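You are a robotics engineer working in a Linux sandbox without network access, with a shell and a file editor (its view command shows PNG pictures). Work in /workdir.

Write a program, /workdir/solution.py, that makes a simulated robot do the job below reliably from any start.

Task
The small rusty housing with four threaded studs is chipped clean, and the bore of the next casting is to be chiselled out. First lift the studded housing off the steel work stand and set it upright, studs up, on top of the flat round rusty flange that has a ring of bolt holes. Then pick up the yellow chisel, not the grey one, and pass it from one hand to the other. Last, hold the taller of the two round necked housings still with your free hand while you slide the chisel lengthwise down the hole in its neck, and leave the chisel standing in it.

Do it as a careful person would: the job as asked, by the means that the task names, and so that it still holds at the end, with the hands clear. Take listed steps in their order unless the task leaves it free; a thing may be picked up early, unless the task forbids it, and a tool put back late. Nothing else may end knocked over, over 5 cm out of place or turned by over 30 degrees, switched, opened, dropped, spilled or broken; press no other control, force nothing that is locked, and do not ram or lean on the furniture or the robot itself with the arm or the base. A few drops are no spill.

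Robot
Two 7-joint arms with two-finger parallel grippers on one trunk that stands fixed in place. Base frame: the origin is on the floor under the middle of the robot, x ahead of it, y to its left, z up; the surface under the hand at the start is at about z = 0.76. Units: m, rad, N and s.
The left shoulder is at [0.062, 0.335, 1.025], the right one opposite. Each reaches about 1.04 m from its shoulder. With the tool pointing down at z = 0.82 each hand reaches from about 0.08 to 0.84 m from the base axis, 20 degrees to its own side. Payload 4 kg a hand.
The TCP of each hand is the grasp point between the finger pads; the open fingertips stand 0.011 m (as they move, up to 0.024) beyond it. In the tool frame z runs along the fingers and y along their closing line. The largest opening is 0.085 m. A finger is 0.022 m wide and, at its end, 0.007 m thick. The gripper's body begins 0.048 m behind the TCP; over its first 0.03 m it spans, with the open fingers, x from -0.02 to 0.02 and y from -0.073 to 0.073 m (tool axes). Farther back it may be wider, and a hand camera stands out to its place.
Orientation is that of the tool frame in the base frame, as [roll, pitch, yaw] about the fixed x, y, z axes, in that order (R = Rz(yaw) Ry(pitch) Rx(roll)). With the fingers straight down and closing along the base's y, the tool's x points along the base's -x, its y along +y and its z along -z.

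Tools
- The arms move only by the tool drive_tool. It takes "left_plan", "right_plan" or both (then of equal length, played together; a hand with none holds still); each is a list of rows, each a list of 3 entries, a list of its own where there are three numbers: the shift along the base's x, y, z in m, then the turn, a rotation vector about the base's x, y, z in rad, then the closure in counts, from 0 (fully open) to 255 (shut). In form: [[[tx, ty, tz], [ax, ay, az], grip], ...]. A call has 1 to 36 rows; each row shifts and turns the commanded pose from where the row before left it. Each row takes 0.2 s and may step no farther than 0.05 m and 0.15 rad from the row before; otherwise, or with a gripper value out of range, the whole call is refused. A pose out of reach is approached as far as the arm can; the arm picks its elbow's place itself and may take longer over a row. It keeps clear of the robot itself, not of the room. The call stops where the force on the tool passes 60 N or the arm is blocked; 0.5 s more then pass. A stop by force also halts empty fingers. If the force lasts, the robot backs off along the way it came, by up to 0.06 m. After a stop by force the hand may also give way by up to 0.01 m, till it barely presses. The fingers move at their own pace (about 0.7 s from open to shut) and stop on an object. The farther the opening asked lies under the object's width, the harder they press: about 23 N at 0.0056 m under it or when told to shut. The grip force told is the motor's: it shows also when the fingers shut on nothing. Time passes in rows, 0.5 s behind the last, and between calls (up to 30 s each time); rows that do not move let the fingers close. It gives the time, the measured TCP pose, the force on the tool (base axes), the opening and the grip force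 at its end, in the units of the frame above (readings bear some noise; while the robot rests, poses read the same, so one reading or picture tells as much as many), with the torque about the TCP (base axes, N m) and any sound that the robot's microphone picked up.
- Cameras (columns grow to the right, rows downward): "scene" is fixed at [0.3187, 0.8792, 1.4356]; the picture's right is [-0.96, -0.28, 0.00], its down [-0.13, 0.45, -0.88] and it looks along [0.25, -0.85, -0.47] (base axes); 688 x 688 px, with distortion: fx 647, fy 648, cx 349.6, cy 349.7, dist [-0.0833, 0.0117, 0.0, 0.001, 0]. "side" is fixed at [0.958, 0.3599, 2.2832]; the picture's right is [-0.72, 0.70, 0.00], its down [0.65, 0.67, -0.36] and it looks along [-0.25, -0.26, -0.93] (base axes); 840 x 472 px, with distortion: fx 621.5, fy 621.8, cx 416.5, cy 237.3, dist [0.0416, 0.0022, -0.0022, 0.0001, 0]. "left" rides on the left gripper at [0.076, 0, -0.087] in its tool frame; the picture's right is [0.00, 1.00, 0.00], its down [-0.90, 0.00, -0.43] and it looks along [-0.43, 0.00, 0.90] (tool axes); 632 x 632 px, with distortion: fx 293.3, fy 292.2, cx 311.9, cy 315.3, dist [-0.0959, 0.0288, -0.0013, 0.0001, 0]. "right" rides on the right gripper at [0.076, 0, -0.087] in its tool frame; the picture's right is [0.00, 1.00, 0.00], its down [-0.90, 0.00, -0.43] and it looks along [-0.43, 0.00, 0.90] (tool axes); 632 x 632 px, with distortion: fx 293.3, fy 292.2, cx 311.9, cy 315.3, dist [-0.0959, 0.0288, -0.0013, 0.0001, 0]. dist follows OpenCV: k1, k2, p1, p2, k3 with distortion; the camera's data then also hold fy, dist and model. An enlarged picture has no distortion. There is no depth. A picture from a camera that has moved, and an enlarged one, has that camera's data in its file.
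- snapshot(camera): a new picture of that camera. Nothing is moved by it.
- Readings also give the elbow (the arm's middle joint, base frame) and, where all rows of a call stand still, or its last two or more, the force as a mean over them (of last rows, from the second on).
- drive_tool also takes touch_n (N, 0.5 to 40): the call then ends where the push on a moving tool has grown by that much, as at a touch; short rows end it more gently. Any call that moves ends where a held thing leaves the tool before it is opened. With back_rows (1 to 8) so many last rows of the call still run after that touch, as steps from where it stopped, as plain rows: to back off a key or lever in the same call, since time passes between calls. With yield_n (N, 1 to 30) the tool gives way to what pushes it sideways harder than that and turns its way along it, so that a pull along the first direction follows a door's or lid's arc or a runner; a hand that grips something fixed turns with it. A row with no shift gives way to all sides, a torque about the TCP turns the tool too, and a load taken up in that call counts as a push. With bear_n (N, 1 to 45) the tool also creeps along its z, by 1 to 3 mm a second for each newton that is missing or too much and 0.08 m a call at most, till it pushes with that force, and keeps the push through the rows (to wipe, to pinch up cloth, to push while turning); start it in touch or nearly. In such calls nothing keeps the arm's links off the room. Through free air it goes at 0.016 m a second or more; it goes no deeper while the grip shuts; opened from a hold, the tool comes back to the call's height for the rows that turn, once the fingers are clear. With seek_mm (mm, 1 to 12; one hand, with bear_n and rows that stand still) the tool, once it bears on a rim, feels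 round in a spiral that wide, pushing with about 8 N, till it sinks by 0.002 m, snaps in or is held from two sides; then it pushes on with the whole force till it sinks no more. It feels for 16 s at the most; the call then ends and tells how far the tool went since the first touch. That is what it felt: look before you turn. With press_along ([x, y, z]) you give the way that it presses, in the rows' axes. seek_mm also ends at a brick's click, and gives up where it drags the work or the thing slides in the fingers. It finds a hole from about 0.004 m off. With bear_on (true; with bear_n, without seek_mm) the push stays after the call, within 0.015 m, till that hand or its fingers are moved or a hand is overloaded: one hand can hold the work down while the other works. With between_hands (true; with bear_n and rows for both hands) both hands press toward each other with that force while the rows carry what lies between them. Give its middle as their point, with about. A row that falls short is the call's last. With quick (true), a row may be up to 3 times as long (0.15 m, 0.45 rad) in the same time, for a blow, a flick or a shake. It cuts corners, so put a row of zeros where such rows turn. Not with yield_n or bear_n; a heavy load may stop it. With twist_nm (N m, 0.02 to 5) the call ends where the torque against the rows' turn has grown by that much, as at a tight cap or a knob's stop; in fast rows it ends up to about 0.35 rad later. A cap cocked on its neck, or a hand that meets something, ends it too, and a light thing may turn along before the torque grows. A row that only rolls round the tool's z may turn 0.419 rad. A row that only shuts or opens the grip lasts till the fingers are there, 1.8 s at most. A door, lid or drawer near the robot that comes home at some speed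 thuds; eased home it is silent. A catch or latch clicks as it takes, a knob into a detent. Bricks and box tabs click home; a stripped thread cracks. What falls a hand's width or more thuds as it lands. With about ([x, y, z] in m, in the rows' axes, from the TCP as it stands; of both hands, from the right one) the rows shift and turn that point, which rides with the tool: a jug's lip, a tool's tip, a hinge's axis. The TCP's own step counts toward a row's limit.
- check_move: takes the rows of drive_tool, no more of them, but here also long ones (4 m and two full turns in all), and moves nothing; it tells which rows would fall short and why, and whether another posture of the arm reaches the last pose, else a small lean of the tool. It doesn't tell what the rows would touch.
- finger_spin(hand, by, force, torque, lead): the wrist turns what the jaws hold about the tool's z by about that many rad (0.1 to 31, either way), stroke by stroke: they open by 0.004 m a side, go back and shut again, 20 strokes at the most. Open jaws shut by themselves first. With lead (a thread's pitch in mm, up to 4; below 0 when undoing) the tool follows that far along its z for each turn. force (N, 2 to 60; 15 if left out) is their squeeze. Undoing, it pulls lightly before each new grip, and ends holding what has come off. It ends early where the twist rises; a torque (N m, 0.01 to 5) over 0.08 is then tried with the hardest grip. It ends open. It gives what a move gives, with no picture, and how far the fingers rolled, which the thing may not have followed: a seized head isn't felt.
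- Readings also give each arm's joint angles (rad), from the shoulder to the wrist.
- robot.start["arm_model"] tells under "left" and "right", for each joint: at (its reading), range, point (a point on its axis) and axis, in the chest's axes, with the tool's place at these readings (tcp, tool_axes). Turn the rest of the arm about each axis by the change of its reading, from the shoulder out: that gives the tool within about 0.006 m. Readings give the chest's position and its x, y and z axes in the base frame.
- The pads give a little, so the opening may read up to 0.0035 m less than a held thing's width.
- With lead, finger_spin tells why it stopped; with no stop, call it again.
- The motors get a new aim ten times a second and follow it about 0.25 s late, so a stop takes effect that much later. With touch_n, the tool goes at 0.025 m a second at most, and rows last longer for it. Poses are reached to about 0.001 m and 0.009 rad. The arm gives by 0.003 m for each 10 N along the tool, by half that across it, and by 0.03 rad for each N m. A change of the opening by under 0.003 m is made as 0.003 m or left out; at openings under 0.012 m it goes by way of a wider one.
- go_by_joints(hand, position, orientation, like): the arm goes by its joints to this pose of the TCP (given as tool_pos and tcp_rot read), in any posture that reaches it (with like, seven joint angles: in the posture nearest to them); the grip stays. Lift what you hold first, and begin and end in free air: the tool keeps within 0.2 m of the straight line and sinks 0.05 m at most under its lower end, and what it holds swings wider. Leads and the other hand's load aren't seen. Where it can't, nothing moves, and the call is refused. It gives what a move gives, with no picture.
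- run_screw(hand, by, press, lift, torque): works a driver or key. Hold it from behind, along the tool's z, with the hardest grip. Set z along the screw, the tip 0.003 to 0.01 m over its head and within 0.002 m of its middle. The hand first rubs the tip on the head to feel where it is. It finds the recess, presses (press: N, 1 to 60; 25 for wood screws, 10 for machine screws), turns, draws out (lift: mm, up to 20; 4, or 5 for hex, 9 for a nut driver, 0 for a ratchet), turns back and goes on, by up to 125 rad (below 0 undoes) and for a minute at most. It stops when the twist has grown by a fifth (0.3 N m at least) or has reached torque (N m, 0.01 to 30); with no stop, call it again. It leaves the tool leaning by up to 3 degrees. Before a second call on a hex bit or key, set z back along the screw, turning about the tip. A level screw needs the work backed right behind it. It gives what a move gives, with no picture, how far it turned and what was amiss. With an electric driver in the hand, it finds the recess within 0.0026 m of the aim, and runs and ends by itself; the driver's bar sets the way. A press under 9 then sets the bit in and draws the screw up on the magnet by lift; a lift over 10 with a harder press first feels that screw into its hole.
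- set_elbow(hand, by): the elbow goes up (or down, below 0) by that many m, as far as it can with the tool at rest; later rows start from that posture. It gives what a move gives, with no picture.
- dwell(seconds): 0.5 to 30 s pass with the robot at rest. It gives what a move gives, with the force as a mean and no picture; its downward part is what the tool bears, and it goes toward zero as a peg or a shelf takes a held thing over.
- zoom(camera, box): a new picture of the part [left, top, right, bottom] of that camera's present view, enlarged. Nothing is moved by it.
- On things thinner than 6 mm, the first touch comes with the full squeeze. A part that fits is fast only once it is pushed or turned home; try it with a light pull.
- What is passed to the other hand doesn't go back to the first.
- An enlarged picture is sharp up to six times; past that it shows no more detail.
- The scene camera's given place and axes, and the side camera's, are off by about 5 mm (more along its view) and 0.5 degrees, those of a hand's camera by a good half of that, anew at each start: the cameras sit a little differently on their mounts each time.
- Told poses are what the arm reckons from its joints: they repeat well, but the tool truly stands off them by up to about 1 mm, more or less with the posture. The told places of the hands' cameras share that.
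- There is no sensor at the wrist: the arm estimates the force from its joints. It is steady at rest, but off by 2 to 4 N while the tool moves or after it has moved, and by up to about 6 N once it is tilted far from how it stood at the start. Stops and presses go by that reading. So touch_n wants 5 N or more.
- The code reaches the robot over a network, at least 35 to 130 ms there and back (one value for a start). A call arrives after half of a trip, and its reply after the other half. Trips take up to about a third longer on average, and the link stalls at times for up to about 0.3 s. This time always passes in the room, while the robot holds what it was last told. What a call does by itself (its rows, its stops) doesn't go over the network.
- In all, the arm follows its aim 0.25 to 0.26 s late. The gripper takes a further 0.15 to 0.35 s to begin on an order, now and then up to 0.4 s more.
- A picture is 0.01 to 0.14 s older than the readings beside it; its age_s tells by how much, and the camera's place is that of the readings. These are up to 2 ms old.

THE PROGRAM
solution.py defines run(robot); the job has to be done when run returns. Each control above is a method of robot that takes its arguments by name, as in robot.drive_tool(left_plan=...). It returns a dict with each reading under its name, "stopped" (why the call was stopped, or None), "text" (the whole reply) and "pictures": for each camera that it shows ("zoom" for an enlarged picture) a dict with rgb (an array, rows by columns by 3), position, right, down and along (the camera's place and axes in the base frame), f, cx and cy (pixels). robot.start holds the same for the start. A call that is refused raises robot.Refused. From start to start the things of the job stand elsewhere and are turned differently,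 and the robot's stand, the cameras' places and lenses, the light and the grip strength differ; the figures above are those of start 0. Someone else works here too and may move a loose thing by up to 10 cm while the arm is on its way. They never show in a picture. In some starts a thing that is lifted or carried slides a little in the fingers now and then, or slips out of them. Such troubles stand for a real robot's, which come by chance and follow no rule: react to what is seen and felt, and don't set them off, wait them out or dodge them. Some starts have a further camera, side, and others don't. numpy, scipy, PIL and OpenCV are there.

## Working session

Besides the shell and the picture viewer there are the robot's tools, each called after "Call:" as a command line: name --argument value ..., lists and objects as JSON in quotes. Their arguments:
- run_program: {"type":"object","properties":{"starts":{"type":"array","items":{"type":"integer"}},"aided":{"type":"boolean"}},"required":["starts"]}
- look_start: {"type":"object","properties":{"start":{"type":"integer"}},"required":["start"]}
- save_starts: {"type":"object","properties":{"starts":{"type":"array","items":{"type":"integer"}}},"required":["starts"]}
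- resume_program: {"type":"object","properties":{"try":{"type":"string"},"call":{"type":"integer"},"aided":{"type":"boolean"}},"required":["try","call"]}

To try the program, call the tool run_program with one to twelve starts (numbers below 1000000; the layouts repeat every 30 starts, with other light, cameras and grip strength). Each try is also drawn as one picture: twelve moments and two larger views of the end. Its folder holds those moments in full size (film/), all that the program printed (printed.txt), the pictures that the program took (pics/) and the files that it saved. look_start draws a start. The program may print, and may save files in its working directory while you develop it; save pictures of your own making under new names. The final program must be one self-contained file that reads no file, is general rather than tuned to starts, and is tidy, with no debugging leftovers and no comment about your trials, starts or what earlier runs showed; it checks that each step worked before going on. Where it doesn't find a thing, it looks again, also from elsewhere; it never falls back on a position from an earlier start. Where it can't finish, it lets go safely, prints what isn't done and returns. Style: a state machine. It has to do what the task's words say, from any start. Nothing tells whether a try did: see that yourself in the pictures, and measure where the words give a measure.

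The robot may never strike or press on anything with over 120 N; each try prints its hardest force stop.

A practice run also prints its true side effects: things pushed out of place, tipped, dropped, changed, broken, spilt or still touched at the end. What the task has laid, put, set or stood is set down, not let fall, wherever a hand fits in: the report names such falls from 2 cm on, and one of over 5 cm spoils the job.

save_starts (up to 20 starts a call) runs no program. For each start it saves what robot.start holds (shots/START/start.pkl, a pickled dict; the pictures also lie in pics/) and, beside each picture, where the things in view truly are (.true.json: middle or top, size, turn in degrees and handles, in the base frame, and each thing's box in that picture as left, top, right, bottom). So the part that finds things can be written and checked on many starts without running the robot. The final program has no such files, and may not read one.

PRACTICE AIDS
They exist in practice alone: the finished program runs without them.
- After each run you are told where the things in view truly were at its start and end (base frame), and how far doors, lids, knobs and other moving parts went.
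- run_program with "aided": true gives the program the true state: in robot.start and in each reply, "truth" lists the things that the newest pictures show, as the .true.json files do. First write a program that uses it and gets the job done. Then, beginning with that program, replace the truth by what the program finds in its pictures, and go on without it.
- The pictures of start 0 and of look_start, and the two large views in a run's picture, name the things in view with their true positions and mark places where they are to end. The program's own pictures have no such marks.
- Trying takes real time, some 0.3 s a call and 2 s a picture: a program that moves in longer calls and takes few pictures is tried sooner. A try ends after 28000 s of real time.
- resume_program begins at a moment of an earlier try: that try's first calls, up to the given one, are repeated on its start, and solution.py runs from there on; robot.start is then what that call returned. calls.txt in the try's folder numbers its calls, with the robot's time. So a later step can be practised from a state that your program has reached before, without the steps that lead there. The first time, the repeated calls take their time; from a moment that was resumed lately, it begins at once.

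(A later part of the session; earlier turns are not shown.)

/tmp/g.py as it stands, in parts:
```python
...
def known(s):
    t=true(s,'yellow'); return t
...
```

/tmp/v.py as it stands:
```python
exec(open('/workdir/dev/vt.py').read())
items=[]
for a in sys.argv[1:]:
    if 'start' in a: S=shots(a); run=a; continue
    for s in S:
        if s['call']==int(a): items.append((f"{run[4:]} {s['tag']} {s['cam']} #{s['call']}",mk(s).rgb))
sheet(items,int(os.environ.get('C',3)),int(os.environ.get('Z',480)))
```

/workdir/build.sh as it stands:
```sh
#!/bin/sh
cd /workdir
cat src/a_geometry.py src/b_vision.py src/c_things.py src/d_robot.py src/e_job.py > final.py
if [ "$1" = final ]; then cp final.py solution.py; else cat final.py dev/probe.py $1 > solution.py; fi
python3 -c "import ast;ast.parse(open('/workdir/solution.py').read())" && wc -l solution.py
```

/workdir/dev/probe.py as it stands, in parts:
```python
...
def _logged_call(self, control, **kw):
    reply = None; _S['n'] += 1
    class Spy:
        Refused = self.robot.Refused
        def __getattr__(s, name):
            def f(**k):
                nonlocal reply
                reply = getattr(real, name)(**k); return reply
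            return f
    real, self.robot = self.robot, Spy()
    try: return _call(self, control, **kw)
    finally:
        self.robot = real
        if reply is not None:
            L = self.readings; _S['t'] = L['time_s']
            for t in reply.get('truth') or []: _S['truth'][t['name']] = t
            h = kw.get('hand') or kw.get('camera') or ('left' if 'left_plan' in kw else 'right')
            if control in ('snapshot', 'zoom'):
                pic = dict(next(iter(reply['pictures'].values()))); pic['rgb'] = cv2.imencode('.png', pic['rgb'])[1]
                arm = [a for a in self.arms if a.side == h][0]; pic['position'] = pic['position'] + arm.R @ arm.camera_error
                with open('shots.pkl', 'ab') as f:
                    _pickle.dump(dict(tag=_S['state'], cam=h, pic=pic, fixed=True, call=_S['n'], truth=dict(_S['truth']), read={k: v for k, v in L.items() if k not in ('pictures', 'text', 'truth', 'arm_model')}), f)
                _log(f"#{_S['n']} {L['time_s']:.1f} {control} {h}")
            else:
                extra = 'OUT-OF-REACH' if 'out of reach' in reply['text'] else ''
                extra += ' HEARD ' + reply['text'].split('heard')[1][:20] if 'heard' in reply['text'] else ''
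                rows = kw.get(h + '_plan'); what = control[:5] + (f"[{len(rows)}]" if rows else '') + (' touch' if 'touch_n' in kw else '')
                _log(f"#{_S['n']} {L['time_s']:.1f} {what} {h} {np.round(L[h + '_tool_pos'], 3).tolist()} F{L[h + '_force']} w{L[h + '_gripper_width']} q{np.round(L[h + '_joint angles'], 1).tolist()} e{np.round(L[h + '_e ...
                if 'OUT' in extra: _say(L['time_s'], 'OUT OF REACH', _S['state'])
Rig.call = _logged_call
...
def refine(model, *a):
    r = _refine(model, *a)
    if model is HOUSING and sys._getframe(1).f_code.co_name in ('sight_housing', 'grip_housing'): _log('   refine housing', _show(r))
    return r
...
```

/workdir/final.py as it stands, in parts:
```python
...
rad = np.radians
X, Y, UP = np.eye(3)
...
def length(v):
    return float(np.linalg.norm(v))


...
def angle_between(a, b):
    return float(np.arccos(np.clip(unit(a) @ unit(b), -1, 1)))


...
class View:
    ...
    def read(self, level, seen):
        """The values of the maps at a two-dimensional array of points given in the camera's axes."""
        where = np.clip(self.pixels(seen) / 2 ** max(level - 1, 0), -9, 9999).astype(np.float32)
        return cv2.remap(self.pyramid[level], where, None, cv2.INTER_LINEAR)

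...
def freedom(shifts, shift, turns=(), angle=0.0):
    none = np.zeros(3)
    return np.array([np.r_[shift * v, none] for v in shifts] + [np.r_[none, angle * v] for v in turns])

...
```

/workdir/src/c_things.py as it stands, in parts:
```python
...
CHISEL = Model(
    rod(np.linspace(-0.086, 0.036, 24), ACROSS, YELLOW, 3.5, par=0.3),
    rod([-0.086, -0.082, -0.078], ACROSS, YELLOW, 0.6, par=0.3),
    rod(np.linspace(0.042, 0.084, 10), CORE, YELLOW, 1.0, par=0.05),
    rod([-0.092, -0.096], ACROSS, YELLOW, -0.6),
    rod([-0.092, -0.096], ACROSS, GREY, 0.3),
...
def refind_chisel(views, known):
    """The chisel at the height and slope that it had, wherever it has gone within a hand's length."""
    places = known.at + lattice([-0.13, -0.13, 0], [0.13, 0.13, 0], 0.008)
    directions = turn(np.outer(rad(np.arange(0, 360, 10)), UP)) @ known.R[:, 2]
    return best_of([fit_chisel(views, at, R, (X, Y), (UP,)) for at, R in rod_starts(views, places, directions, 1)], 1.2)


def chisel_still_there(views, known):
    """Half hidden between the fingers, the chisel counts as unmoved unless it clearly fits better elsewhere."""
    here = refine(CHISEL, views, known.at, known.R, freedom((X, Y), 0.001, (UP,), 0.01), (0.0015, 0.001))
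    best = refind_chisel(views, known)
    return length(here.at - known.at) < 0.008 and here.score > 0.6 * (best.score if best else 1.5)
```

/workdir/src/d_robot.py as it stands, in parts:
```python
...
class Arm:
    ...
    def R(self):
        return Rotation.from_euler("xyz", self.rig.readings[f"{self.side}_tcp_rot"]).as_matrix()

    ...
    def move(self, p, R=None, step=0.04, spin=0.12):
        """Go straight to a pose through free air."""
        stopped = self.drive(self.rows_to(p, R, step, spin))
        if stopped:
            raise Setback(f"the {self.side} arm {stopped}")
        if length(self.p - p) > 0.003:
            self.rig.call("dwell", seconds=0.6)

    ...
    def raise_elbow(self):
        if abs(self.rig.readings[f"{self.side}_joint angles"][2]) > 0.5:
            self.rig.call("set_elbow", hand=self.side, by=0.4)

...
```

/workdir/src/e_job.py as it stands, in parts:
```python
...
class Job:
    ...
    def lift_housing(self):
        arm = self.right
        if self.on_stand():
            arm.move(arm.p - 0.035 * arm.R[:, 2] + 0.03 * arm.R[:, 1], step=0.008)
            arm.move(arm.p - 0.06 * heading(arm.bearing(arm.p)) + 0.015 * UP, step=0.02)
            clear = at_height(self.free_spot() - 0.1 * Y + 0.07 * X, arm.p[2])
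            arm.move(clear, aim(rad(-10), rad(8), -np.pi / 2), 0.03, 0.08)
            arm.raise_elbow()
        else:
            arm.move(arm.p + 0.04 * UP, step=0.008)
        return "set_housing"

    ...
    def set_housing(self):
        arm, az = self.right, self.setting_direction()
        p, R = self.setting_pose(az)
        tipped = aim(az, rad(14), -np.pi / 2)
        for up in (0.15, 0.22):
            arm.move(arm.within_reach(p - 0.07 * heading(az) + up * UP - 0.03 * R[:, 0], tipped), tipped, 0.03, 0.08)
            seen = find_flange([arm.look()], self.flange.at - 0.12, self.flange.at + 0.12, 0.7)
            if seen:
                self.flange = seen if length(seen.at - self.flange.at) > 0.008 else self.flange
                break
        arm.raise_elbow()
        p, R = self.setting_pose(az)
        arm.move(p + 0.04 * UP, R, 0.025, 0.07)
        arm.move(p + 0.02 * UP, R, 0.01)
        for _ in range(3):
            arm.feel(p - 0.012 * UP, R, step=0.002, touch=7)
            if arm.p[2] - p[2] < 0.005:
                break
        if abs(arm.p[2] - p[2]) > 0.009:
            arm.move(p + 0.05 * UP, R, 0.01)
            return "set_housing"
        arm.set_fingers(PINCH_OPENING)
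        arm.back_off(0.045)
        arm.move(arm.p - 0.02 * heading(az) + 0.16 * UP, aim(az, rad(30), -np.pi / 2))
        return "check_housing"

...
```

Call:
run_program --starts '[0,10,13,15,18]' --aided true

```text
start 0: the program ran to its end; ended at 235 s after 106 calls; force stops 0; side effects: none; picture: runs/012_start0/film.png
truly, at the start (base frame, m): studded suction housing middle [0.873, 0.053, 1.022], turned -87.0 degrees; adapter flange middle [0.693, -0.411, 0.775], turned -82.0 degrees; yellow cold chisel middle [0.443, -0.293, 0.771], turned -104.0 degrees; tall bearing housing middle [0.744, 0.363, 0.819], turned -65.0 degrees; tall housing bush top [0.744, 0.363, 0.76], turned -90.0 degrees
truly, at the end (base frame, m): studded suction housing middle [0.694, -0.41, 0.827], turned -151.0 degrees; adapter flange middle [0.693, -0.411, 0.775], turned -82.0 degrees; yellow cold chisel middle [0.748, 0.366, 0.858], turned -131.0 degrees; tall bearing housing middle [0.742, 0.362, 0.819], turned -69.0 degrees; tall housing bush top [0.742, 0.362, 0.76], turned -94.0 degrees; scale flake middle [0.806, 0.182, 0.967], turned -70.0 degrees; short bearing housing middle [0.605, 0.411, 0.794], turned -43.0 degrees; scale flake middle [0.848, 0.188, 0.967], turned 20.0 degrees; steel work stand middle [0.87, 0.092, 0.892], turned -75.0 degrees; rust flake middle [0.551, 0.669, 0.762], turned 103.0 degrees; rust flake middle [1.013, 0.314, 0.762], turned 87.0 degrees
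truly, parts that move: lattice gate turns from 32 (shut) to -35 (open) degrees: 0 at the start, 0 to 0 on the way, 0 at the end; slatted gate leaf turns from 0 (shut) to 170 (open) degrees: 0 at the start, 0 to 0 on the way, 0 at the end
76.1 OUT OF REACH lift_housing
83.1 OUT OF REACH set_housing
234.4 The job is done.
repeats {'grip_chisel': 2}

start 10: the program ran to its end; ended at 204 s after 91 calls; force stops 0; side effects: none; picture: runs/012_start10/film.png
truly, at the start (base frame, m): studded suction housing middle [0.873, 0.053, 1.022], turned -87.0 degrees; adapter flange middle [0.693, -0.411, 0.775], turned -82.0 degrees; yellow cold chisel middle [0.454, -0.299, 0.771], turned 130.0 degrees; tall bearing housing middle [0.744, 0.363, 0.819], turned -65.0 degrees; tall housing bush top [0.744, 0.363, 0.76], turned -90.0 degrees
truly, at the end (base frame, m): studded suction housing middle [0.696, -0.41, 0.827], turned -150.0 degrees; adapter flange middle [0.693, -0.411, 0.775], turned -82.0 degrees; yellow cold chisel middle [0.748, 0.368, 0.858], turned -134.0 degrees; tall bearing housing middle [0.743, 0.362, 0.819], turned -68.0 degrees; tall housing bush top [0.743, 0.362, 0.76], turned -93.0 degrees; scale flake middle [0.806, 0.182, 0.967], turned -70.0 degrees; scale flake middle [0.848, 0.188, 0.967], turned 20.0 degrees; short bearing housing middle [0.605, 0.411, 0.794], turned -43.0 degrees; steel work stand middle [0.87, 0.092, 0.892], turned -75.0 degrees; rust flake middle [0.551, 0.669, 0.762], turned 103.0 degrees; rust flake middle [1.013, 0.314, 0.762], turned 87.0 degrees
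truly, parts that move: lattice gate turns from 32 (shut) to -35 (open) degrees: 0 at the start, 0 to 0 on the way, 0 at the end; slatted gate leaf turns from 0 (shut) to 170 (open) degrees: 0 at the start, 0 to 0 on the way, 0 at the end
85.1 OUT OF REACH lift_housing
91.9 OUT OF REACH set_housing
203.2 The job is done.

start 13: the program ran to its end; ended at 237 s after 110 calls; force stops 0; side effects: none; picture: runs/012_start13/film.png
truly, at the start (base frame, m): studded suction housing middle [0.872, 0.003, 1.022], turned -87.0 degrees; adapter flange middle [0.693, -0.461, 0.775], turned -82.0 degrees; yellow cold chisel middle [0.444, -0.368, 0.771], turned -62.0 degrees; tall bearing housing middle [0.744, 0.313, 0.819], turned -65.0 degrees; tall housing bush top [0.744, 0.313, 0.76], turned -90.0 degrees
truly, at the end (base frame, m): studded suction housing middle [0.696, -0.461, 0.827], turned -150.0 degrees; adapter flange middle [0.693, -0.461, 0.775], turned -82.0 degrees; yellow cold chisel middle [0.748, 0.317, 0.858], turned -137.0 degrees; tall bearing housing middle [0.742, 0.312, 0.819], turned -65.0 degrees; tall housing bush top [0.742, 0.312, 0.76], turned -90.0 degrees; scale flake middle [0.806, 0.132, 0.967], turned -70.0 degrees; short bearing housing middle [0.605, 0.361, 0.794], turned -43.0 degrees; scale flake middle [0.848, 0.138, 0.967], turned 20.0 degrees; steel work stand middle [0.87, 0.042, 0.892], turned -75.0 degrees; rust flake middle [0.551, 0.619, 0.762], turned 103.0 degrees; rust flake middle [1.013, 0.264, 0.762], turned 87.0 degrees
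truly, parts that move: lattice gate turns from 32 (shut) to -35 (open) degrees: 0 at the start, 0 to 0 on the way, 0 at the end; slatted gate leaf turns from 0 (shut) to 170 (open) degrees: 0 at the start, 0 to 0 on the way, 0 at the end
77.9 OUT OF REACH lift_housing
86.4 OUT OF REACH set_housing
136.1 raise_chisel: the chisel slipped out of the right hand
236.9 The job is done.
repeats {'grip_chisel': 2, 'raise_chisel': 2}

start 15: the program ran to its end; ended at 567 s after 250 calls; force stops 0; side effects: none; picture: runs/012_start15/film.png
truly, at the start (base frame, m): studded suction housing middle [0.873, 0.103, 1.022], turned -87.0 degrees; adapter flange middle [0.693, -0.361, 0.775], turned -82.0 degrees; yellow cold chisel middle [0.634, -0.106, 0.771], turned -72.0 degrees; tall bearing housing middle [0.744, 0.413, 0.819], turned -65.0 degrees; tall housing bush top [0.744, 0.413, 0.76], turned -90.0 degrees
truly, at the end (base frame, m): studded suction housing middle [0.696, -0.362, 0.827], turned -147.0 degrees; adapter flange middle [0.693, -0.361, 0.775], turned -82.0 degrees; yellow cold chisel middle [0.662, 0.028, 0.771], turned -158.0 degrees; tall bearing housing middle [0.744, 0.413, 0.819], turned -65.0 degrees; tall housing bush top [0.744, 0.413, 0.76], turned -90.0 degrees; lattice gate middle [0.476, -0.586, 1.183], turned to 0.0 degrees (shut 32.0, open -35.0); slatted gate leaf middle [0.364, -0.641, 1.186], turned to 0.0 degrees (shut 0.0, open 170.0); short bearing housing middle [0.605, 0.461, 0.794], turned -43.0 degrees; swarf crumb middle [0.618, -0.441, 0.762], turned 110.0 degrees
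truly, parts that move: lattice gate turns from 32 (shut) to -35 (open) degrees: 0 at the start, 0 to 0 on the way, 0 at the end; slatted gate leaf turns from 0 (shut) to 170 (open) degrees: 0 at the start, 0 to 0 on the way, 0 at the end
79.9 OUT OF REACH lift_housing
85.2 OUT OF REACH set_housing
144.1 raise_chisel: the chisel slipped out of the right hand
173.8 grip_chisel: the chisel slipped out of the right hand
231.2 hold_casting: the chisel slipped out of the left hand
563.9 Giving up: grip_chisel does not succeed.
567.4 Not done: stand the chisel in the tall housing's bore.
repeats {'grip_chisel': 12, 'raise_chisel': 2, 'recover': 3, 'find_chisel': 12}

start 18: the program ran to its end; ended at 201 s after 91 calls; force stops 0; side effects: none; picture: runs/012_start18/film.png
truly, at the start (base frame, m): studded suction housing middle [0.923, 0.053, 1.022], turned -87.0 degrees; adapter flange middle [0.743, -0.411, 0.775], turned -82.0 degrees; yellow cold chisel middle [0.596, -0.052, 0.771], turned 141.0 degrees; tall bearing housing middle [0.794, 0.363, 0.819], turned -65.0 degrees; tall housing bush top [0.794, 0.363, 0.76], turned -90.0 degrees
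truly, at the end (base frame, m): studded suction housing middle [0.743, -0.41, 0.827], turned -150.0 degrees; adapter flange middle [0.743, -0.411, 0.775], turned -82.0 degrees; yellow cold chisel middle [0.788, 0.357, 0.858], turned 44.0 degrees; tall bearing housing middle [0.791, 0.364, 0.819], turned -65.0 degrees; scale flake middle [0.856, 0.182, 0.967], turned -70.0 degrees; short bearing housing middle [0.655, 0.411, 0.794], turned -43.0 degrees; scale flake middle [0.898, 0.188, 0.967], turned 20.0 degrees; steel work stand middle [0.92, 0.092, 0.892], turned -75.0 degrees; rust flake middle [0.601, 0.669, 0.762], turned 103.0 degrees; rust flake middle [1.063, 0.314, 0.762], turned 87.0 degrees
truly, parts that move: lattice gate turns from 32 (shut) to -35 (open) degrees: 0 at the start, 0 to 0 on the way, 0 at the end; slatted gate leaf turns from 0 (shut) to 170 (open) degrees: 0 at the start, 0 to 0 on the way, 0 at the end
76.2 OUT OF REACH lift_housing
82.7 OUT OF REACH set_housing
200.3 The job is done.
```

```bash
cd /workdir; grep -A14 -m1 '== lift_housing' runs/012_start0/log.txt | grep '^#' | grep -v snapshot | sed -E 's/, /,/g' | cut -c1-170; ./lg 012_start15 '== pass_chisel' 62
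```

```text
#24 70.8 drive[6] right [0.82,0.043,1.091] F[-0.8,0.7,-10.7] w0.0088 q[1.0,0.9,1.1,1.3,1.5,-0.4,-0.6] e[0.24,-0.04,1.27]  
#25 72.3 drive[4] right [0.766,0.016,1.106] F[0.2,0.4,-9.9] w0.0088 q[1.2,0.8,1.2,1.5,1.3,-0.4,-0.4] e[0.19,-0.05,1.31]  
#26 74.3 drive[7] right [0.62,-0.039,1.107] F[-0.1,-0.3,-9.7] w0.0088 q[1.7,1.1,1.5,1.9,0.8,0.1,-0.4] e[0.01,0.04,1.21]  
#27 76.1 set_e right [0.621,-0.04,1.106] F[-2.3,-1.2,-10.9] w0.0088 q[1.7,1.1,1.5,1.9,1.3,0.1,-0.8] e[0.02,0.04,1.23] OUT-OF-REACH 
#28 79.2 drive[12] right [0.596,-0.348,0.989] F[-3.8,-3.8,-7.3] w0.0088 q[1.3,1.2,1.4,2.1,1.1,0.1,-0.9] e[0.16,0.05,1.17]  
#30 83.1 set_e right [0.597,-0.348,0.989] F[-2.6,-3.3,-8.3] w0.0088 q[0.6,0.7,0.1,2.1,1.7,1.2,-1.2] e[0.27,-0.18,1.36] OUT-OF-REACH 
#31 85.1 drive[6] right [0.667,-0.376,0.878] F[-3.5,-2.7,-10.8] w0.0088 q[0.6,1.2,0.2,1.9,1.8,1.3,-1.5] e[0.39,-0.12,1.19]  
#32 86.1 drive[2] right [0.668,-0.376,0.859] F[-3.8,-4.3,-9.5] w0.0088 q[0.6,1.2,0.2,1.8,1.8,1.3,-1.5] e[0.4,-0.12,1.17]  
#33 89.7 drive[17] touch right [0.668,-0.375,0.838] F[-2.9,-3.8,-4.2] w0.0088 q[0.6,1.3,0.2,1.8,1.8,1.4,-1.6] e[0.4,-0.11,1.14]  stopped in row 15 (right hand): the force
#34 92.2 drive[1] right [0.668,-0.375,0.837] F[-3.1,-2.8,0.1] w0.0265 q[0.6,1.3,0.2,1.8,1.8,1.3,-1.6] e[0.4,-0.11,1.14]  
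#35 93.5 drive[3] right [0.636,-0.345,0.837] F[-2.8,-6.3,-0.8] w0.0265 q[0.6,1.3,0.2,1.8,1.8,1.4,-1.6] e[0.38,-0.09,1.15]  
== pass_chisel
#95 211.2 drive[1] left [0.455,0.463,1.166] F[0.8,0.4,0.2] w0.0851  
#96 217.8 go_by left [0.473,0.136,1.058] F[2.6,-0.3,0.4] w0.0851  
   sight_chisel -> True held [(([0.55 ,0.058,0.948]),([ 0.01, 0.01,-1.  ]),'in tool',([-0.001,-0.   , 0.015]),([-1.  , 0.  , 0.01]))] | true [0.551,0.059,0.946] y79.0 t90
#99 220.0 drive[1] left [0.473,0.136,1.058] F[2.5,-0.3,0.4] w0.0503  
#100 221.9 drive[3] left [0.519,0.089,1.039] F[0.3,-0.4,2.0] w0.0503  
#101 224.6 drive[11] touch left [0.55,0.058,1.012] F[0.9,-0.8,1.7] w0.0503  
#102 227.3 drive[1] left [0.549,0.058,1.012] F[2.0,0.8,2.4] w0.0217  
#103 228.6 drive[1] right [0.54,0.048,0.949] F[-0.6,0.1,1.2] w0.0604  
#104 229.8 drive[3] right [0.508,0.016,0.949] F[0.0,0.4,2.0] w0.0604  
== hold_casting
#105 231.2 drive[3] left [0.549,0.057,1.09] F[2.5,-0.7,2.8] w0.0  HEARD : thud
stopped in ro stopped in row 3 (left hand): the held thing left the tool; the commanded p
PRINT hold_casting: the chisel slipped out of the left hand
== recover
#106 232.6 drive[1] right [0.508,0.017,0.949] F[-0.2,0.4,2.5] w0.0851  
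#107 233.7 drive[3] right [0.561,-0.011,0.948] F[-0.3,0.2,2.6] w0.0851  
#108 235.1 drive[4] right [0.56,-0.011,1.101] F[-1.1,0.0,1.4] w0.0851  
== find_chisel
#109 243.2 go_by right [0.438,-0.368,1.168] F[0.1,-0.4,-0.8] w0.0851  
#110 244.8 drive[1] left [0.549,0.057,1.09] F[4.6,-1.9,0.8] w0.0851  
#111 249.7 go_by left [0.446,-0.025,1.103] F[2.3,-1.3,0.6] w0.0851  
#113 254.0 go_by left [0.543,0.149,1.1] F[0.7,0.3,-0.1] w0.0851  
   find_flat_chisel -> [0.666 0.029 0.771] z[-0.92 -0.38  0.  ] s3.35 | true [0.662,0.028,0.771] y-158.0 t180 
   find_loose_chisel -> [0.666 0.029 0.771] z[-0.92 -0.38  0.  ] s3.35 | true [0.662,0.028,0.771] y-158.0 t180 
== grip_chisel
#115 260.9 go_by left [0.576,0.073,1.1] F[-0.1,0.7,0.0] w0.0851  
#116 262.8 drive[1] left [0.576,0.073,1.1] F[-0.1,0.7,0.0] w0.0441  
#117 264.9 drive[7] left [0.665,0.029,0.876] F[1.3,0.1,-0.9] w0.0441  
   refind_chisel -> [0.675 0.032 0.771] z[-0.93 -0.37 -0.  ] s3.55 | true [0.662,0.028,0.771] y-158.0 t180 
#119 266.6 drive[3] left [0.676,0.033,0.826] F[-1.2,0.6,0.7] w0.0441  
#120 268.8 drive[8] touch left [0.675,0.032,0.786] F[0.0,-0.5,1.4] w0.0441  
   refind_chisel -> [0.663 0.027 0.771] z[-0.92 -0.38 -0.  ] s2.63 | true [0.662,0.028,0.771] y-158.0 t180 
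   chisel_still_there -> False | true [0.662,0.028,0.771] y-158.0 t180 
#122 270.2 drive[1] left [0.675,0.032,0.786] F[0.4,-0.8,-0.3] w0.0441  
#123 272.0 drive[6] left [0.667,0.038,0.886] F[0.9,-1.7,0.6] w0.0441  
== find_chisel
#124 273.8 drive[6] left [0.586,0.076,1.1] F[0.1,-0.1,-1.7] w0.0441  
#125 275.6 drive[1] left [0.585,0.076,1.099] F[0.6,1.3,-0.1] w0.0851  
#126 284.6 go_by left [0.551,-0.02,1.129] F[0.7,0.7,1.3] w0.0851  
#128 288.7 go_by left [0.639,0.163,1.129] F[-1.2,-1.8,0.4] w0.0851  
   find_flat_chisel -> [0.664 0.029 0.771] z[-0.92 -0.38  0.  ] s3.47 | true [0.662,0.028,0.771] y-158.0 t180 
   find_loose_chisel -> [0.664 0.029 0.771] z[-0.92 -0.38  0.  ] s3.47 | true [0.662,0.028,0.771] y-158.0 t180 
== grip_chisel
#130 295.4 go_by left [0.575,0.073,1.1] F[0.1,-0.1,1.5] w0.0851  
#131 297.2 drive[1] left [0.575,0.073,1.1] F[0.1,-0.1,1.5] w0.0441  
#132 299.4 drive[7] left [0.663,0.029,0.875] F[1.1,2.1,-1.7] w0.0441  
   refind_chisel -> [0.676 0.033 0.771] z[-0.93 -0.37  0.  ] s3.56 | true [0.662,0.028,0.771] y-158.0 t180 
#134 301.1 drive[3] left [0.676,0.033,0.827] F[-0.7,0.3,0.1] w0.0441  
#135 303.5 drive[9] touch left [0.676,0.033,0.785] F[-0.1,0.6,1.9] w0.0441  
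   refind_chisel -> [0.663 0.027 0.771] z[-0.92 -0.38  0.  ] s2.58 | true [0.662,0.028,0.771] y-158.0 t180 
   chisel_still_there -> False | true [0.662,0.028,0.771] y-158.0 t180 
#137 304.9 drive[1] left [0.676,0.033,0.785] F[-0.1,0.6,1.9] w0.0441  
#138 306.6 drive[6] left [0.666,0.037,0.886] F[-0.2,-0.6,-1.7] w0.0441  
== find_chisel
#139 308.4 drive[6] left [0.585,0.076,1.101] F[1.7,-0.7,-0.2] w0.0441  
#140 310.2 drive[1] left [0.585,0.076,1.1] F[1.4,-1.6,0.1] w0.0851  
#141 319.8 go_by left [0.494,0.01,1.157] F[0.7,-0.9,0.7] w0.0851  
#143 325.2 go_by left [0.584,0.197,1.158] F[0.1,-2.2,0.3] w0.0851  
   find_flat_chisel -> [0.665 0.029 0.771] z[-0.92 -0.38  0.  ] s3.40 | true [0.662,0.028,0.771] y-158.0 t180 
   find_loose_chisel -> [0.665 0.029 0.771] z[-0.92 -0.38  0.  ] s3.40 | true [0.662,0.028,0.771] y-158.0 t180 
== grip_chisel
```

```bash
cd /workdir && python3 /tmp/v.py 012_start15 112 118 121
```

```text
(no output)
```

View /workdir/view/a.png

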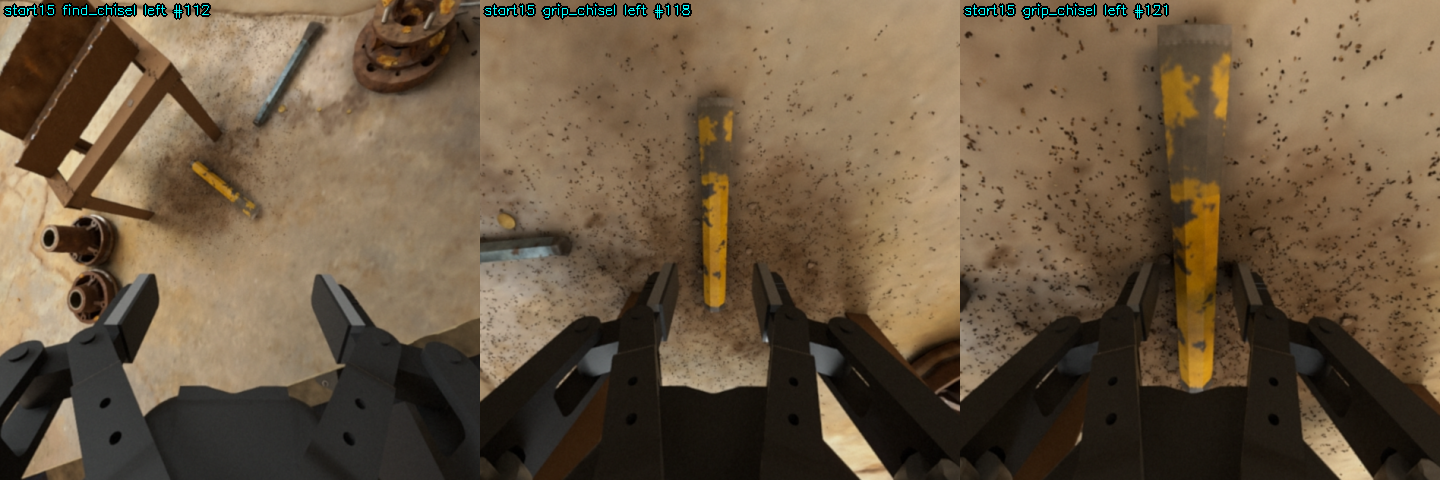

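```bash
cd /workdir && python3 - <<'E'
def rep(old,new):
    global s
    assert s.count(old)==1,(old,s.count(old)); s=s.replace(old,new)
s=open('src/c_things.py').read()
old=s[s.index("def chisel_still_there"):]
rep(old,'''def chisel_still_there(views, known):
    """Half hidden between the fingers, the chisel counts as unmoved unless it clearly fits better elsewhere."""
    now = refine(CHISEL, views, known.at, known.R, freedom((X, Y), 0.001, (UP,), 0.01), (0.0015, 0.001))
    best = refind_chisel(views, known)
    now = best if best and now.score < 0.6 * best.score else now
    shift = (now.at - known.at) @ known.R
    return (now.score > 0.9 and length(shift[:2]) < 0.008 and abs(shift[2]) < 0.025
            and angle_between(now.R[:, 2], known.R[:, 2]) < rad(10))
''')
open('src/c_things.py','w').write(s)
s=open('src/e_job.py').read()
rep('''0.03, 0.08)
            arm.raise_elbow()
''','''0.03, 0.08)
''')
rep('''        arm.move(p + 0.04 * UP, R, 0.025, 0.07)
        arm.move(p + 0.02 * UP, R, 0.01)
''','''        arm.move(p + 0.08 * UP, R, 0.025, 0.07)
        arm.raise_elbow()
        arm.move(p + 0.02 * UP, R, 0.015)
''')
open('src/e_job.py','w').write(s)
s=open('dev/probe.py').read()
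rep("if 'OUT' in extra:","if 'OUT' in extra and control != 'set_elbow':")
open('dev/probe.py','w').write(s)
E
./build.sh
```

```text
1356 solution.py
```

Call:
run_program --starts '[15,17,19,21,22,23]' --aided true

```text
start 15: the program ran to its end; ended at 326 s after 150 calls; force stops 0; side effects: none; picture: runs/013_start15/film.png
truly, at the start (base frame, m): studded suction housing middle [0.873, 0.103, 1.022], turned -87.0 degrees; adapter flange middle [0.693, -0.361, 0.775], turned -82.0 degrees; yellow cold chisel middle [0.634, -0.106, 0.771], turned -72.0 degrees; tall bearing housing middle [0.744, 0.413, 0.819], turned -65.0 degrees; tall housing bush top [0.744, 0.413, 0.76], turned -90.0 degrees
truly, at the end (base frame, m): studded suction housing middle [0.694, -0.366, 0.827], turned -134.0 degrees; adapter flange middle [0.693, -0.361, 0.775], turned -82.0 degrees; yellow cold chisel middle [0.747, 0.415, 0.858], turned -132.0 degrees; tall bearing housing middle [0.74, 0.412, 0.819], turned -70.0 degrees; tall housing bush top [0.74, 0.412, 0.76], turned -95.0 degrees; scale flake middle [0.806, 0.232, 0.967], turned -70.0 degrees; short bearing housing middle [0.605, 0.461, 0.794], turned -43.0 degrees; scale flake middle [0.848, 0.238, 0.967], turned 20.0 degrees; steel work stand middle [0.87, 0.142, 0.892], turned -75.0 degrees; rust flake middle [0.551, 0.719, 0.762], turned 103.0 degrees; rust flake middle [1.013, 0.364, 0.762], turned 87.0 degrees
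truly, parts that move: lattice gate turns from 32 (shut) to -35 (open) degrees: 0 at the start, 0 to 0 on the way, 0 at the end; slatted gate leaf turns from 0 (shut) to 170 (open) degrees: 0 at the start, 0 to 0 on the way, 0 at the end
71.3 lift_housing: the housing slipped out of the right hand
325.8 The job is done.
repeats {'survey': 2, 'grip_housing': 2, 'lift_housing': 2, 'grip_chisel': 2, 'hold_casting': 2, 'insert_chisel': 2}

start 17: the program ran to its end; ended at 455 s after 170 calls; force stops 0; side effects: none; picture: runs/013_start17/film.png
truly, at the start (base frame, m): studded suction housing middle [0.872, 0.003, 1.022], turned -87.0 degrees; adapter flange middle [0.693, -0.461, 0.775], turned -82.0 degrees; yellow cold chisel middle [0.505, -0.431, 0.771], turned 66.0 degrees; tall bearing housing middle [0.744, 0.313, 0.819], turned -65.0 degrees; tall housing bush top [0.744, 0.313, 0.76], turned -90.0 degrees
truly, at the end (base frame, m): studded suction housing middle [0.69, -0.451, 0.827], turned -158.0 degrees; adapter flange middle [0.693, -0.461, 0.775], turned -82.0 degrees; yellow cold chisel middle [0.505, -0.431, 0.771], turned 66.0 degrees; tall bearing housing middle [0.744, 0.313, 0.819], turned -65.0 degrees; tall housing bush top [0.744, 0.313, 0.76], turned -90.0 degrees; lattice gate middle [0.476, -0.686, 1.183], turned to 0.0 degrees (shut 32.0, open -35.0); slatted gate leaf middle [0.364, -0.741, 1.186], turned to 0.0 degrees (shut 0.0, open 170.0); short bearing housing middle [0.605, 0.361, 0.794], turned -43.0 degrees; rust flake middle [0.551, 0.619, 0.762], turned 103.0 degrees; swarf crumb middle [0.615, -0.559, 0.762], turned 10.0 degrees; rusty wire offcut middle [0.611, -0.585, 0.761], turned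 -112.0 degrees
truly, parts that move: lattice gate turns from 32 (shut) to -35 (open) degrees: 0 at the start, 0 to 0 on the way, 0 at the end; slatted gate leaf turns from 0 (shut) to 170 (open) degrees: 0 at the start, 0 to 0 on the way, 0 at the end
92.0 set_housing: the right arm stopped in row 3 (right hand): the arm was blocked (forearm on something outside); the commanded pose is now the measured o
455.2 Giving up: survey does not succeed.
455.2 Not done: set the studded housing on the flange.
455.2 Not done: pass the yellow chisel from hand to hand.
455.2 Not done: stand the chisel in the tall housing's bore.
repeats {'survey': 12}

start 19: the program ran to its end; ended at 261 s after 132 calls; force stops 0; side effects: none; picture: runs/013_start19/film.png
truly, at the start (base frame, m): studded suction housing middle [0.873, 0.053, 1.022], turned -87.0 degrees; adapter flange middle [0.693, -0.411, 0.775], turned -82.0 degrees; yellow cold chisel middle [0.537, -0.151, 0.771], turned 162.0 degrees; tall bearing housing middle [0.744, 0.363, 0.819], turned -65.0 degrees; tall housing bush top [0.744, 0.363, 0.76], turned -90.0 degrees
truly, at the end (base frame, m): studded suction housing middle [0.693, -0.422, 0.827], turned -151.0 degrees; adapter flange middle [0.693, -0.411, 0.775], turned -82.0 degrees; yellow cold chisel middle [0.738, 0.358, 0.858], turned 44.0 degrees; tall bearing housing middle [0.742, 0.363, 0.819], turned -66.0 degrees; tall housing bush top [0.742, 0.363, 0.76], turned -91.0 degrees; scale flake middle [0.806, 0.182, 0.967], turned -70.0 degrees; scale flake middle [0.848, 0.188, 0.967], turned 20.0 degrees; short bearing housing middle [0.605, 0.411, 0.794], turned -43.0 degrees; steel work stand middle [0.87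, 0.092, 0.892], turned -75.0 degrees; rust flake middle [0.551, 0.669, 0.762], turned 103.0 degrees; rust flake middle [1.013, 0.314, 0.762], turned 87.0 degrees
truly, parts that move: lattice gate turns from 32 (shut) to -35 (open) degrees: 0 at the start, 0 to 0 on the way, 0 at the end; slatted gate leaf turns from 0 (shut) to 170 (open) degrees: 0 at the start, 0 to 0 on the way, 0 at the end
128.0 raise_chisel: the chisel slipped out of the right hand
163.5 raise_chisel: the chisel slipped out of the right hand
261.1 The job is done.
repeats {'grip_chisel': 3, 'raise_chisel': 3, 'recover': 2, 'find_chisel': 2}

start 21: the program ran to its end; ended at 210 s after 91 calls; force stops 0; side effects: none; picture: runs/013_start21/film.png
truly, at the start (base frame, m): studded suction housing middle [0.873, 0.053, 1.022], turned -87.0 degrees; adapter flange middle [0.693, -0.411, 0.775], turned -82.0 degrees; yellow cold chisel middle [0.507, -0.259, 0.771], turned -1.0 degrees; tall bearing housing middle [0.744, 0.363, 0.819], turned -65.0 degrees; tall housing bush top [0.744, 0.363, 0.76], turned -90.0 degrees; scale flake middle [0.806, 0.182, 0.967], turned -70.0 degrees
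truly, at the end (base frame, m): studded suction housing middle [0.697, -0.412, 0.827], turned -135.0 degrees; adapter flange middle [0.693, -0.411, 0.775], turned -82.0 degrees; yellow cold chisel middle [0.743, 0.362, 0.858], turned 45.0 degrees; tall bearing housing middle [0.742, 0.363, 0.819], turned -69.0 degrees; tall housing bush top [0.742, 0.363, 0.76], turned -94.0 degrees; scale flake middle [0.806, 0.182, 0.967], turned -70.0 degrees; short bearing housing middle [0.605, 0.411, 0.794], turned -43.0 degrees; scale flake middle [0.848, 0.188, 0.967], turned 20.0 degrees; steel work stand middle [0.87, 0.092, 0.892], turned -75.0 degrees; rust flake middle [0.551, 0.669, 0.762], turned 103.0 degrees; rust flake middle [1.013, 0.314, 0.762], turned 87.0 degrees
truly, parts that move: lattice gate turns from 32 (shut) to -35 (open) degrees: 0 at the start, 0 to 0 on the way, 0 at the end; slatted gate leaf turns from 0 (shut) to 170 (open) degrees: 0 at the start, 0 to 0 on the way, 0 at the end
210.1 The job is done.

start 22: the program ran to its end; ended at 300 s after 204 calls; force stops 0; side effects: yellow chisel is still touched; picture: runs/013_start22/film.png
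truly, at the start (base frame, m): studded suction housing middle [0.872, 0.053, 1.022], turned -87.0 degrees; adapter flange middle [0.693, -0.411, 0.775], turned -82.0 degrees; yellow cold chisel middle [0.456, -0.136, 0.771], turned 48.0 degrees; tall bearing housing middle [0.744, 0.364, 0.819], turned -65.0 degrees; tall housing bush top [0.744, 0.364, 0.76], turned -90.0 degrees; lattice gate middle [0.477, -0.636, 1.183], turned to 0.0 degrees (shut 32.0, open -35.0)
truly, at the end (base frame, m): studded suction housing middle [0.699, -0.412, 0.827], turned -150.0 degrees; adapter flange middle [0.693, -0.411, 0.775], turned -82.0 degrees; yellow cold chisel middle [0.551, 0.06, 1.034], turned -51.0 degrees; tall bearing housing middle [0.744, 0.364, 0.819], turned -65.0 degrees; tall housing bush top [0.744, 0.364, 0.76], turned -90.0 degrees; lattice gate middle [0.477, -0.636, 1.183], turned to 0.0 degrees (shut 32.0, open -35.0); scale flake middle [0.806, 0.182, 0.967], turned -70.0 degrees; slatted gate leaf middle [0.364, -0.691, 1.186], turned to 0.0 degrees (shut 0.0, open 170.0); steel work stand middle [0.87, 0.092, 0.892], turned -75.0 degrees
truly, parts that move: lattice gate turns from 32 (shut) to -35 (open) degrees: 0 at the start, 0 to 0 on the way, 0 at the end; slatted gate leaf turns from 0 (shut) to 170 (open) degrees: 0 at the start, 0 to 0 on the way, 0 at the end
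286.1 Giving up: hold_casting does not succeed.
299.8 go_by_joints was refused: it found no way there; nothing moved
299.8 Not done: stand the chisel in the tall housing's bore.
repeats {'hold_casting': 12}

start 23: the program ran to its end; ended at 261 s after 107 calls; force stops 0; side effects: none; picture: runs/013_start23/film.png
truly, at the start (base frame, m): studded suction housing middle [0.872, 0.003, 1.022], turned -87.0 degrees; adapter flange middle [0.693, -0.461, 0.775], turned -82.0 degrees; yellow cold chisel middle [0.534, -0.074, 0.771], turned 28.0 degrees; tall bearing housing middle [0.744, 0.313, 0.819], turned -65.0 degrees; tall housing bush top [0.744, 0.313, 0.76], turned -90.0 degrees
truly, at the end (base frame, m): studded suction housing middle [0.695, -0.467, 0.827], turned -151.0 degrees; adapter flange middle [0.693, -0.461, 0.775], turned -82.0 degrees; yellow cold chisel middle [0.737, 0.307, 0.858], turned 42.0 degrees; tall bearing housing middle [0.742, 0.313, 0.819], turned -66.0 degrees; scale flake middle [0.806, 0.132, 0.967], turned -70.0 degrees; short bearing housing middle [0.605, 0.361, 0.794], turned -43.0 degrees; scale flake middle [0.848, 0.138, 0.967], turned 20.0 degrees; steel work stand middle [0.87, 0.042, 0.892], turned -75.0 degrees; rust flake middle [0.551, 0.619, 0.762], turned 103.0 degrees; rust flake middle [1.013, 0.264, 0.762], turned 87.0 degrees
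truly, parts that move: lattice gate turns from 32 (shut) to -35 (open) degrees: 0 at the start, 0 to 0 on the way, 0 at the end; slatted gate leaf turns from 0 (shut) to 170 (open) degrees: 0 at the start, 0 to 0 on the way, 0 at the end
260.2 The job is done.
repeats {'grip_chisel': 2}
```

```bash
cd /workdir && ./lg 013_start15 '== lift_housing' 38; echo ......; ./lg 013_start15 '== insert_chisel' 14; echo; Q=1 ./lg 013_start17 '== lift_housing' 20; grep -m14 -A0 'set_e\|blocked' runs/013_start17/log.txt | sed -E 's/.* e\[/e[/' | cut -c1-40
```

```text
== lift_housing
#24 69.8 drive[6] right [0.82,0.094,1.09] F[-1.3,-0.4,-8.3] w0.0087  
#25 71.3 drive[4] right [0.768,0.066,1.108] F[-0.4,-0.2,1.7] w0.0  stopped in row 4 (right hand): the held thing left the tool; the commanded 
PRINT lift_housing: the housing slipped out of the right hand
== recover
== survey
#26 74.2 go_by left [0.561,0.199,1.245] F[1.2,0.4,-2.0] w0.0851  
#28 76.1 go_by left [0.454,0.297,1.244] F[1.3,-2.9,1.0] w0.0851  
#30 79.6 go_by left [0.41,0.504,1.197] F[0.0,-1.2,0.0] w0.0851  
#32 85.1 go_by right [0.615,-0.128,1.245] F[-0.1,-0.5,0.5] w0.0  
#34 86.8 go_by right [0.483,-0.16,1.247] F[-1.6,-0.3,0.5] w0.0  
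#36 89.6 go_by right [0.436,-0.339,1.197] F[-0.9,0.6,1.0] w0.0  
   find_mouths -> [0.603 0.461 0.829] z[0. 0. 1.] s2.82 ; [0.741 0.413 0.881] z[0. 0. 1.] s2.59 | true [0.744,0.413,0.819] y-65.0 t0 
   find_flange -> [ 0.693 -0.357  0.79 ] z[0. 0. 1.] s1.62 | true [0.693,-0.361,0.775] y-82.0 t0 
   find_housing -> [0.878 0.089 1.04 ] z[0.43 0.13 0.9 ] s2.23 | true [0.877,0.088,1.022] y-56.0 t25 
   find_stand -> [0.865 0.141 0.955] z[0. 0. 1.] s1.09 | true [0.87,0.142,0.892] y-75.0 t0 
   find_flat_chisel -> [ 0.631 -0.1    0.771] z[ 0.3  -0.95 -0.  ] s2.98 | true [0.634,-0.106,0.771] y-72.0 t0 
== grip_housing
#38 110.2 drive[1] right [0.437,-0.338,1.197] F[0.8,-0.3,0.6] w0.0851  
#39 113.1 go_by right [0.795,0.011,1.18] F[-0.8,0.9,1.7] w0.0851  
#41 117.3 go_by right [0.748,0.1,1.186] F[0.6,1.2,-0.1] w0.0851  
   find_housing -> [0.882 0.092 1.035] z[0.39 0.09 0.91] s1.92 | true [0.877,0.088,1.022] y-56.0 t25 
#43 123.2 go_by right [0.748,0.012,1.138] F[-1.3,0.8,2.7] w0.0851  
#44 124.9 drive[1] right [0.748,0.013,1.139] F[-1.2,0.9,2.7] w0.0264  
#45 126.5 drive[5] right [0.805,0.046,1.068] F[-0.2,-0.2,1.5] w0.0264  
   refine housing [0.884 0.092 1.037] z[0.39 0.09 0.91] s1.18
#47 129.4 drive[11] touch right [0.846,0.069,1.048] F[-4.1,-2.2,1.4] w0.0268  
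#48 130.8 drive[1] right [0.847,0.069,1.05] F[-0.4,0.3,4.3] w0.0087  
== lift_housing
#49 133.3 drive[6] right [0.831,0.057,1.089] F[0.1,0.8,-6.9] w0.0087  
#50 134.8 drive[4] right [0.777,0.03,1.104] F[-0.5,-0.7,-7.2] w0.0087  
#51 138.1 drive[9] right [0.62,-0.04,1.104] F[-0.6,-1.0,-5.7] w0.0087  
== set_housing
#52 141.6 drive[10] right [0.588,-0.298,0.989] F[0.1,-2.1,-6.1] w0.0087  
   find_flange -> [ 0.692 -0.357  0.79 ] z[0. 0. 1.] s1.19 | true [0.693,-0.361,0.775] y-82.0 t0 
#54 145.2 set_e right [0.588,-0.298,0.989] F[-0.6,-1.4,-6.0] w0.0087 OUT-OF-REACH 
#55 146.8 drive[5] right [0.66,-0.329,0.918] F[-0.5,-1.8,-5.7] w0.0087  
#56 148.1 drive[4] right [0.659,-0.327,0.859] F[-1.4,-0.7,-6.0] w0.0087  
......
== insert_chisel
   find_mouths -> [0.742 0.412 0.881] z[0. 0. 1.] s2.21 | true [0.744,0.414,0.819] y-65.0 t0 
#116 274.7 drive[5] left [0.741,0.413,1.088] F[1.8,-0.4,-3.2] w0.0217  
#117 276.8 drive[5] touch left [0.742,0.412,1.049] F[1.7,-2.2,-0.9] w0.0217  
   chisel_over_mouth -> 0.003343098961191741 held [(([0.742,0.411,0.985]),([-0.,-0.,-1.]),'in tool',([-0.056, 0.   , 0.033]),([-0.87, 0.  , 0.5 ]))] | true [0.743,0.411,0.984] y-92.0 t90
#119 282.1 drive[23] touch left [0.741,0.412,0.937] F[0.2,-2.7,-3.9] w0.0217  
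   chisel_over_mouth -> None held [(([0.742,0.412,0.872]),([ 0., 0.,-1.]),'in tool',([-0.056, 0.   , 0.033]),([-0.87, 0.  , 0.5 ]))] | true [0.742,0.412,0.872] y-4.0 t90
#121 285.0 drive[11] left [0.741,0.412,1.089] F[1.7,-0.3,-5.5] w0.0217  
#122 286.4 drive[1] right [0.738,0.408,0.861] F[0.2,-1.3,1.7] w0.0847  
#123 287.6 drive[3] right [0.704,0.371,0.861] F[-0.5,0.6,1.7] w0.0847  
#124 289.3 drive[5] right [0.661,0.322,0.99] F[-1.0,-0.1,2.3] w0.0847  
== hold_casting
#125 290.1 drive[1] left [0.742,0.412,1.089] F[1.7,-0.3,-5.9] w0.0217  
#126 291.4 drive[4] left [0.674,0.473,1.09] F[3.3,-3.2,-3.2] w0.0217  

== lift_housing
#24 70.1 drive[6] right [0.819,-0.007,1.091] F[0.0,-0.6,-10.1] w0.0088 q[1.0,0.9,1.1,1.4,1.3,-0.4,-0.4]  
#25 71.5 drive[4] right [0.764,-0.03,1.106] F[1.6,0.1,-9.8] w0.0088 q[1.1,0.8,1.2,1.6,1.2,-0.4,-0.2]  
#26 75.2 drive[7] right [0.6,-0.04,1.106] F[0.7,-0.5,-8.4] w0.0088 q[1.7,1.5,1.9,1.9,1.7,-0.5,-1.4]  
== set_housing
#27 78.4 drive[13] right [0.609,-0.382,0.99] F[-1.2,-0.1,-5.8] w0.0088 q[1.2,1.7,1.9,2.0,2.0,-0.6,-2.0]  
   find_flange -> [ 0.694 -0.46   0.79 ] z[0. 0. 1.] s1.21 | true [0.693,-0.461,0.775] y-82.0 t0 
#29 81.7 set_e right [0.609,-0.382,0.99] F[1.8,-0.3,-6.5] w0.0088 q[1.3,1.3,1.5,2.0,3.0,-0.3,-2.8] OUT-OF-REACH 
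#30 83.3 drive[5] right [0.675,-0.422,0.918] F[0.6,-0.1,-4.9] w0.0088 q[1.1,1.9,1.6,1.8,2.5,-0.3,-2.8]  
#31 84.7 set_e right [0.674,-0.422,0.918] F[-1.1,-0.1,-6.0] w0.0088 q[1.1,1.8,1.6,1.8,2.8,-0.3,-3.0] OUT-OF-REACH 
#32 86.5 drive[4] right [0.674,-0.422,0.86] F[-0.1,-1.1,-6.9] w0.0088 q[1.1,2.0,1.6,1.7,2.5,-0.4,-2.9]  
#33 88.9 drive[17] touch right [0.675,-0.421,0.844] F[-0.4,-0.9,-7.1] w0.0088 q[1.1,2.0,1.6,1.7,2.4,-0.4,-2.9]  stopped in row 9 (right hand): the arm was blocked (forearm on something ou
#34 90.2 drive[1] right [0.675,-0.419,0.848] F[1.1,-1.9,-3.7] w0.0272 q[1.1,2.0,1.6,1.7,2.4,-0.4,-2.9]  
#35 92.0 drive[3] right [0.668,-0.414,0.848] F[-0.9,-1.4,0.7] w0.0268 q[1.1,2.0,1.6,1.7,2.5,-0.4,-3.0]  stopped in row 3 (right hand): the arm was blocked (forearm on something ou
PRINT set_housing: the right arm stopped in row 3 (right hand): the arm was blocked (forearm on something outside); the commanded pose is now the measured one
== recover
#36 94.2 drive[1] right [0.668,-0.414,0.846] F[0.1,-0.7,3.3] w0.0516 q[1.1,2.0,1.6,1.7,2.5,-0.4,-3.0]  
#37 95.8 drive[5] right [0.611,-0.331,0.848] F[-0.3,-0.4,1.0] w0.0516 q[1.4,2.1,1.6,1.7,2.5,-0.7,-3.0]  
#38 97.9 drive[7] right [0.612,-0.332,1.101] F[-1.0,-0.5,0.3] w0.0516 q[1.3,1.6,1.9,1.8,2.6,-0.6,-2.5]  
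== survey
e[0.19, 0.06, 1.12] OUT-OF-REACH 
--
e[0.25, 0.03, 0.91] OUT-OF-REACH 
--
e[0.23, 0.0, 0.83]  stopped in row 9 (ri
--
e[0.23, 0.01, 0.84]  stopped in row 3 (r
PRINT set_housing: the right arm stopped
```

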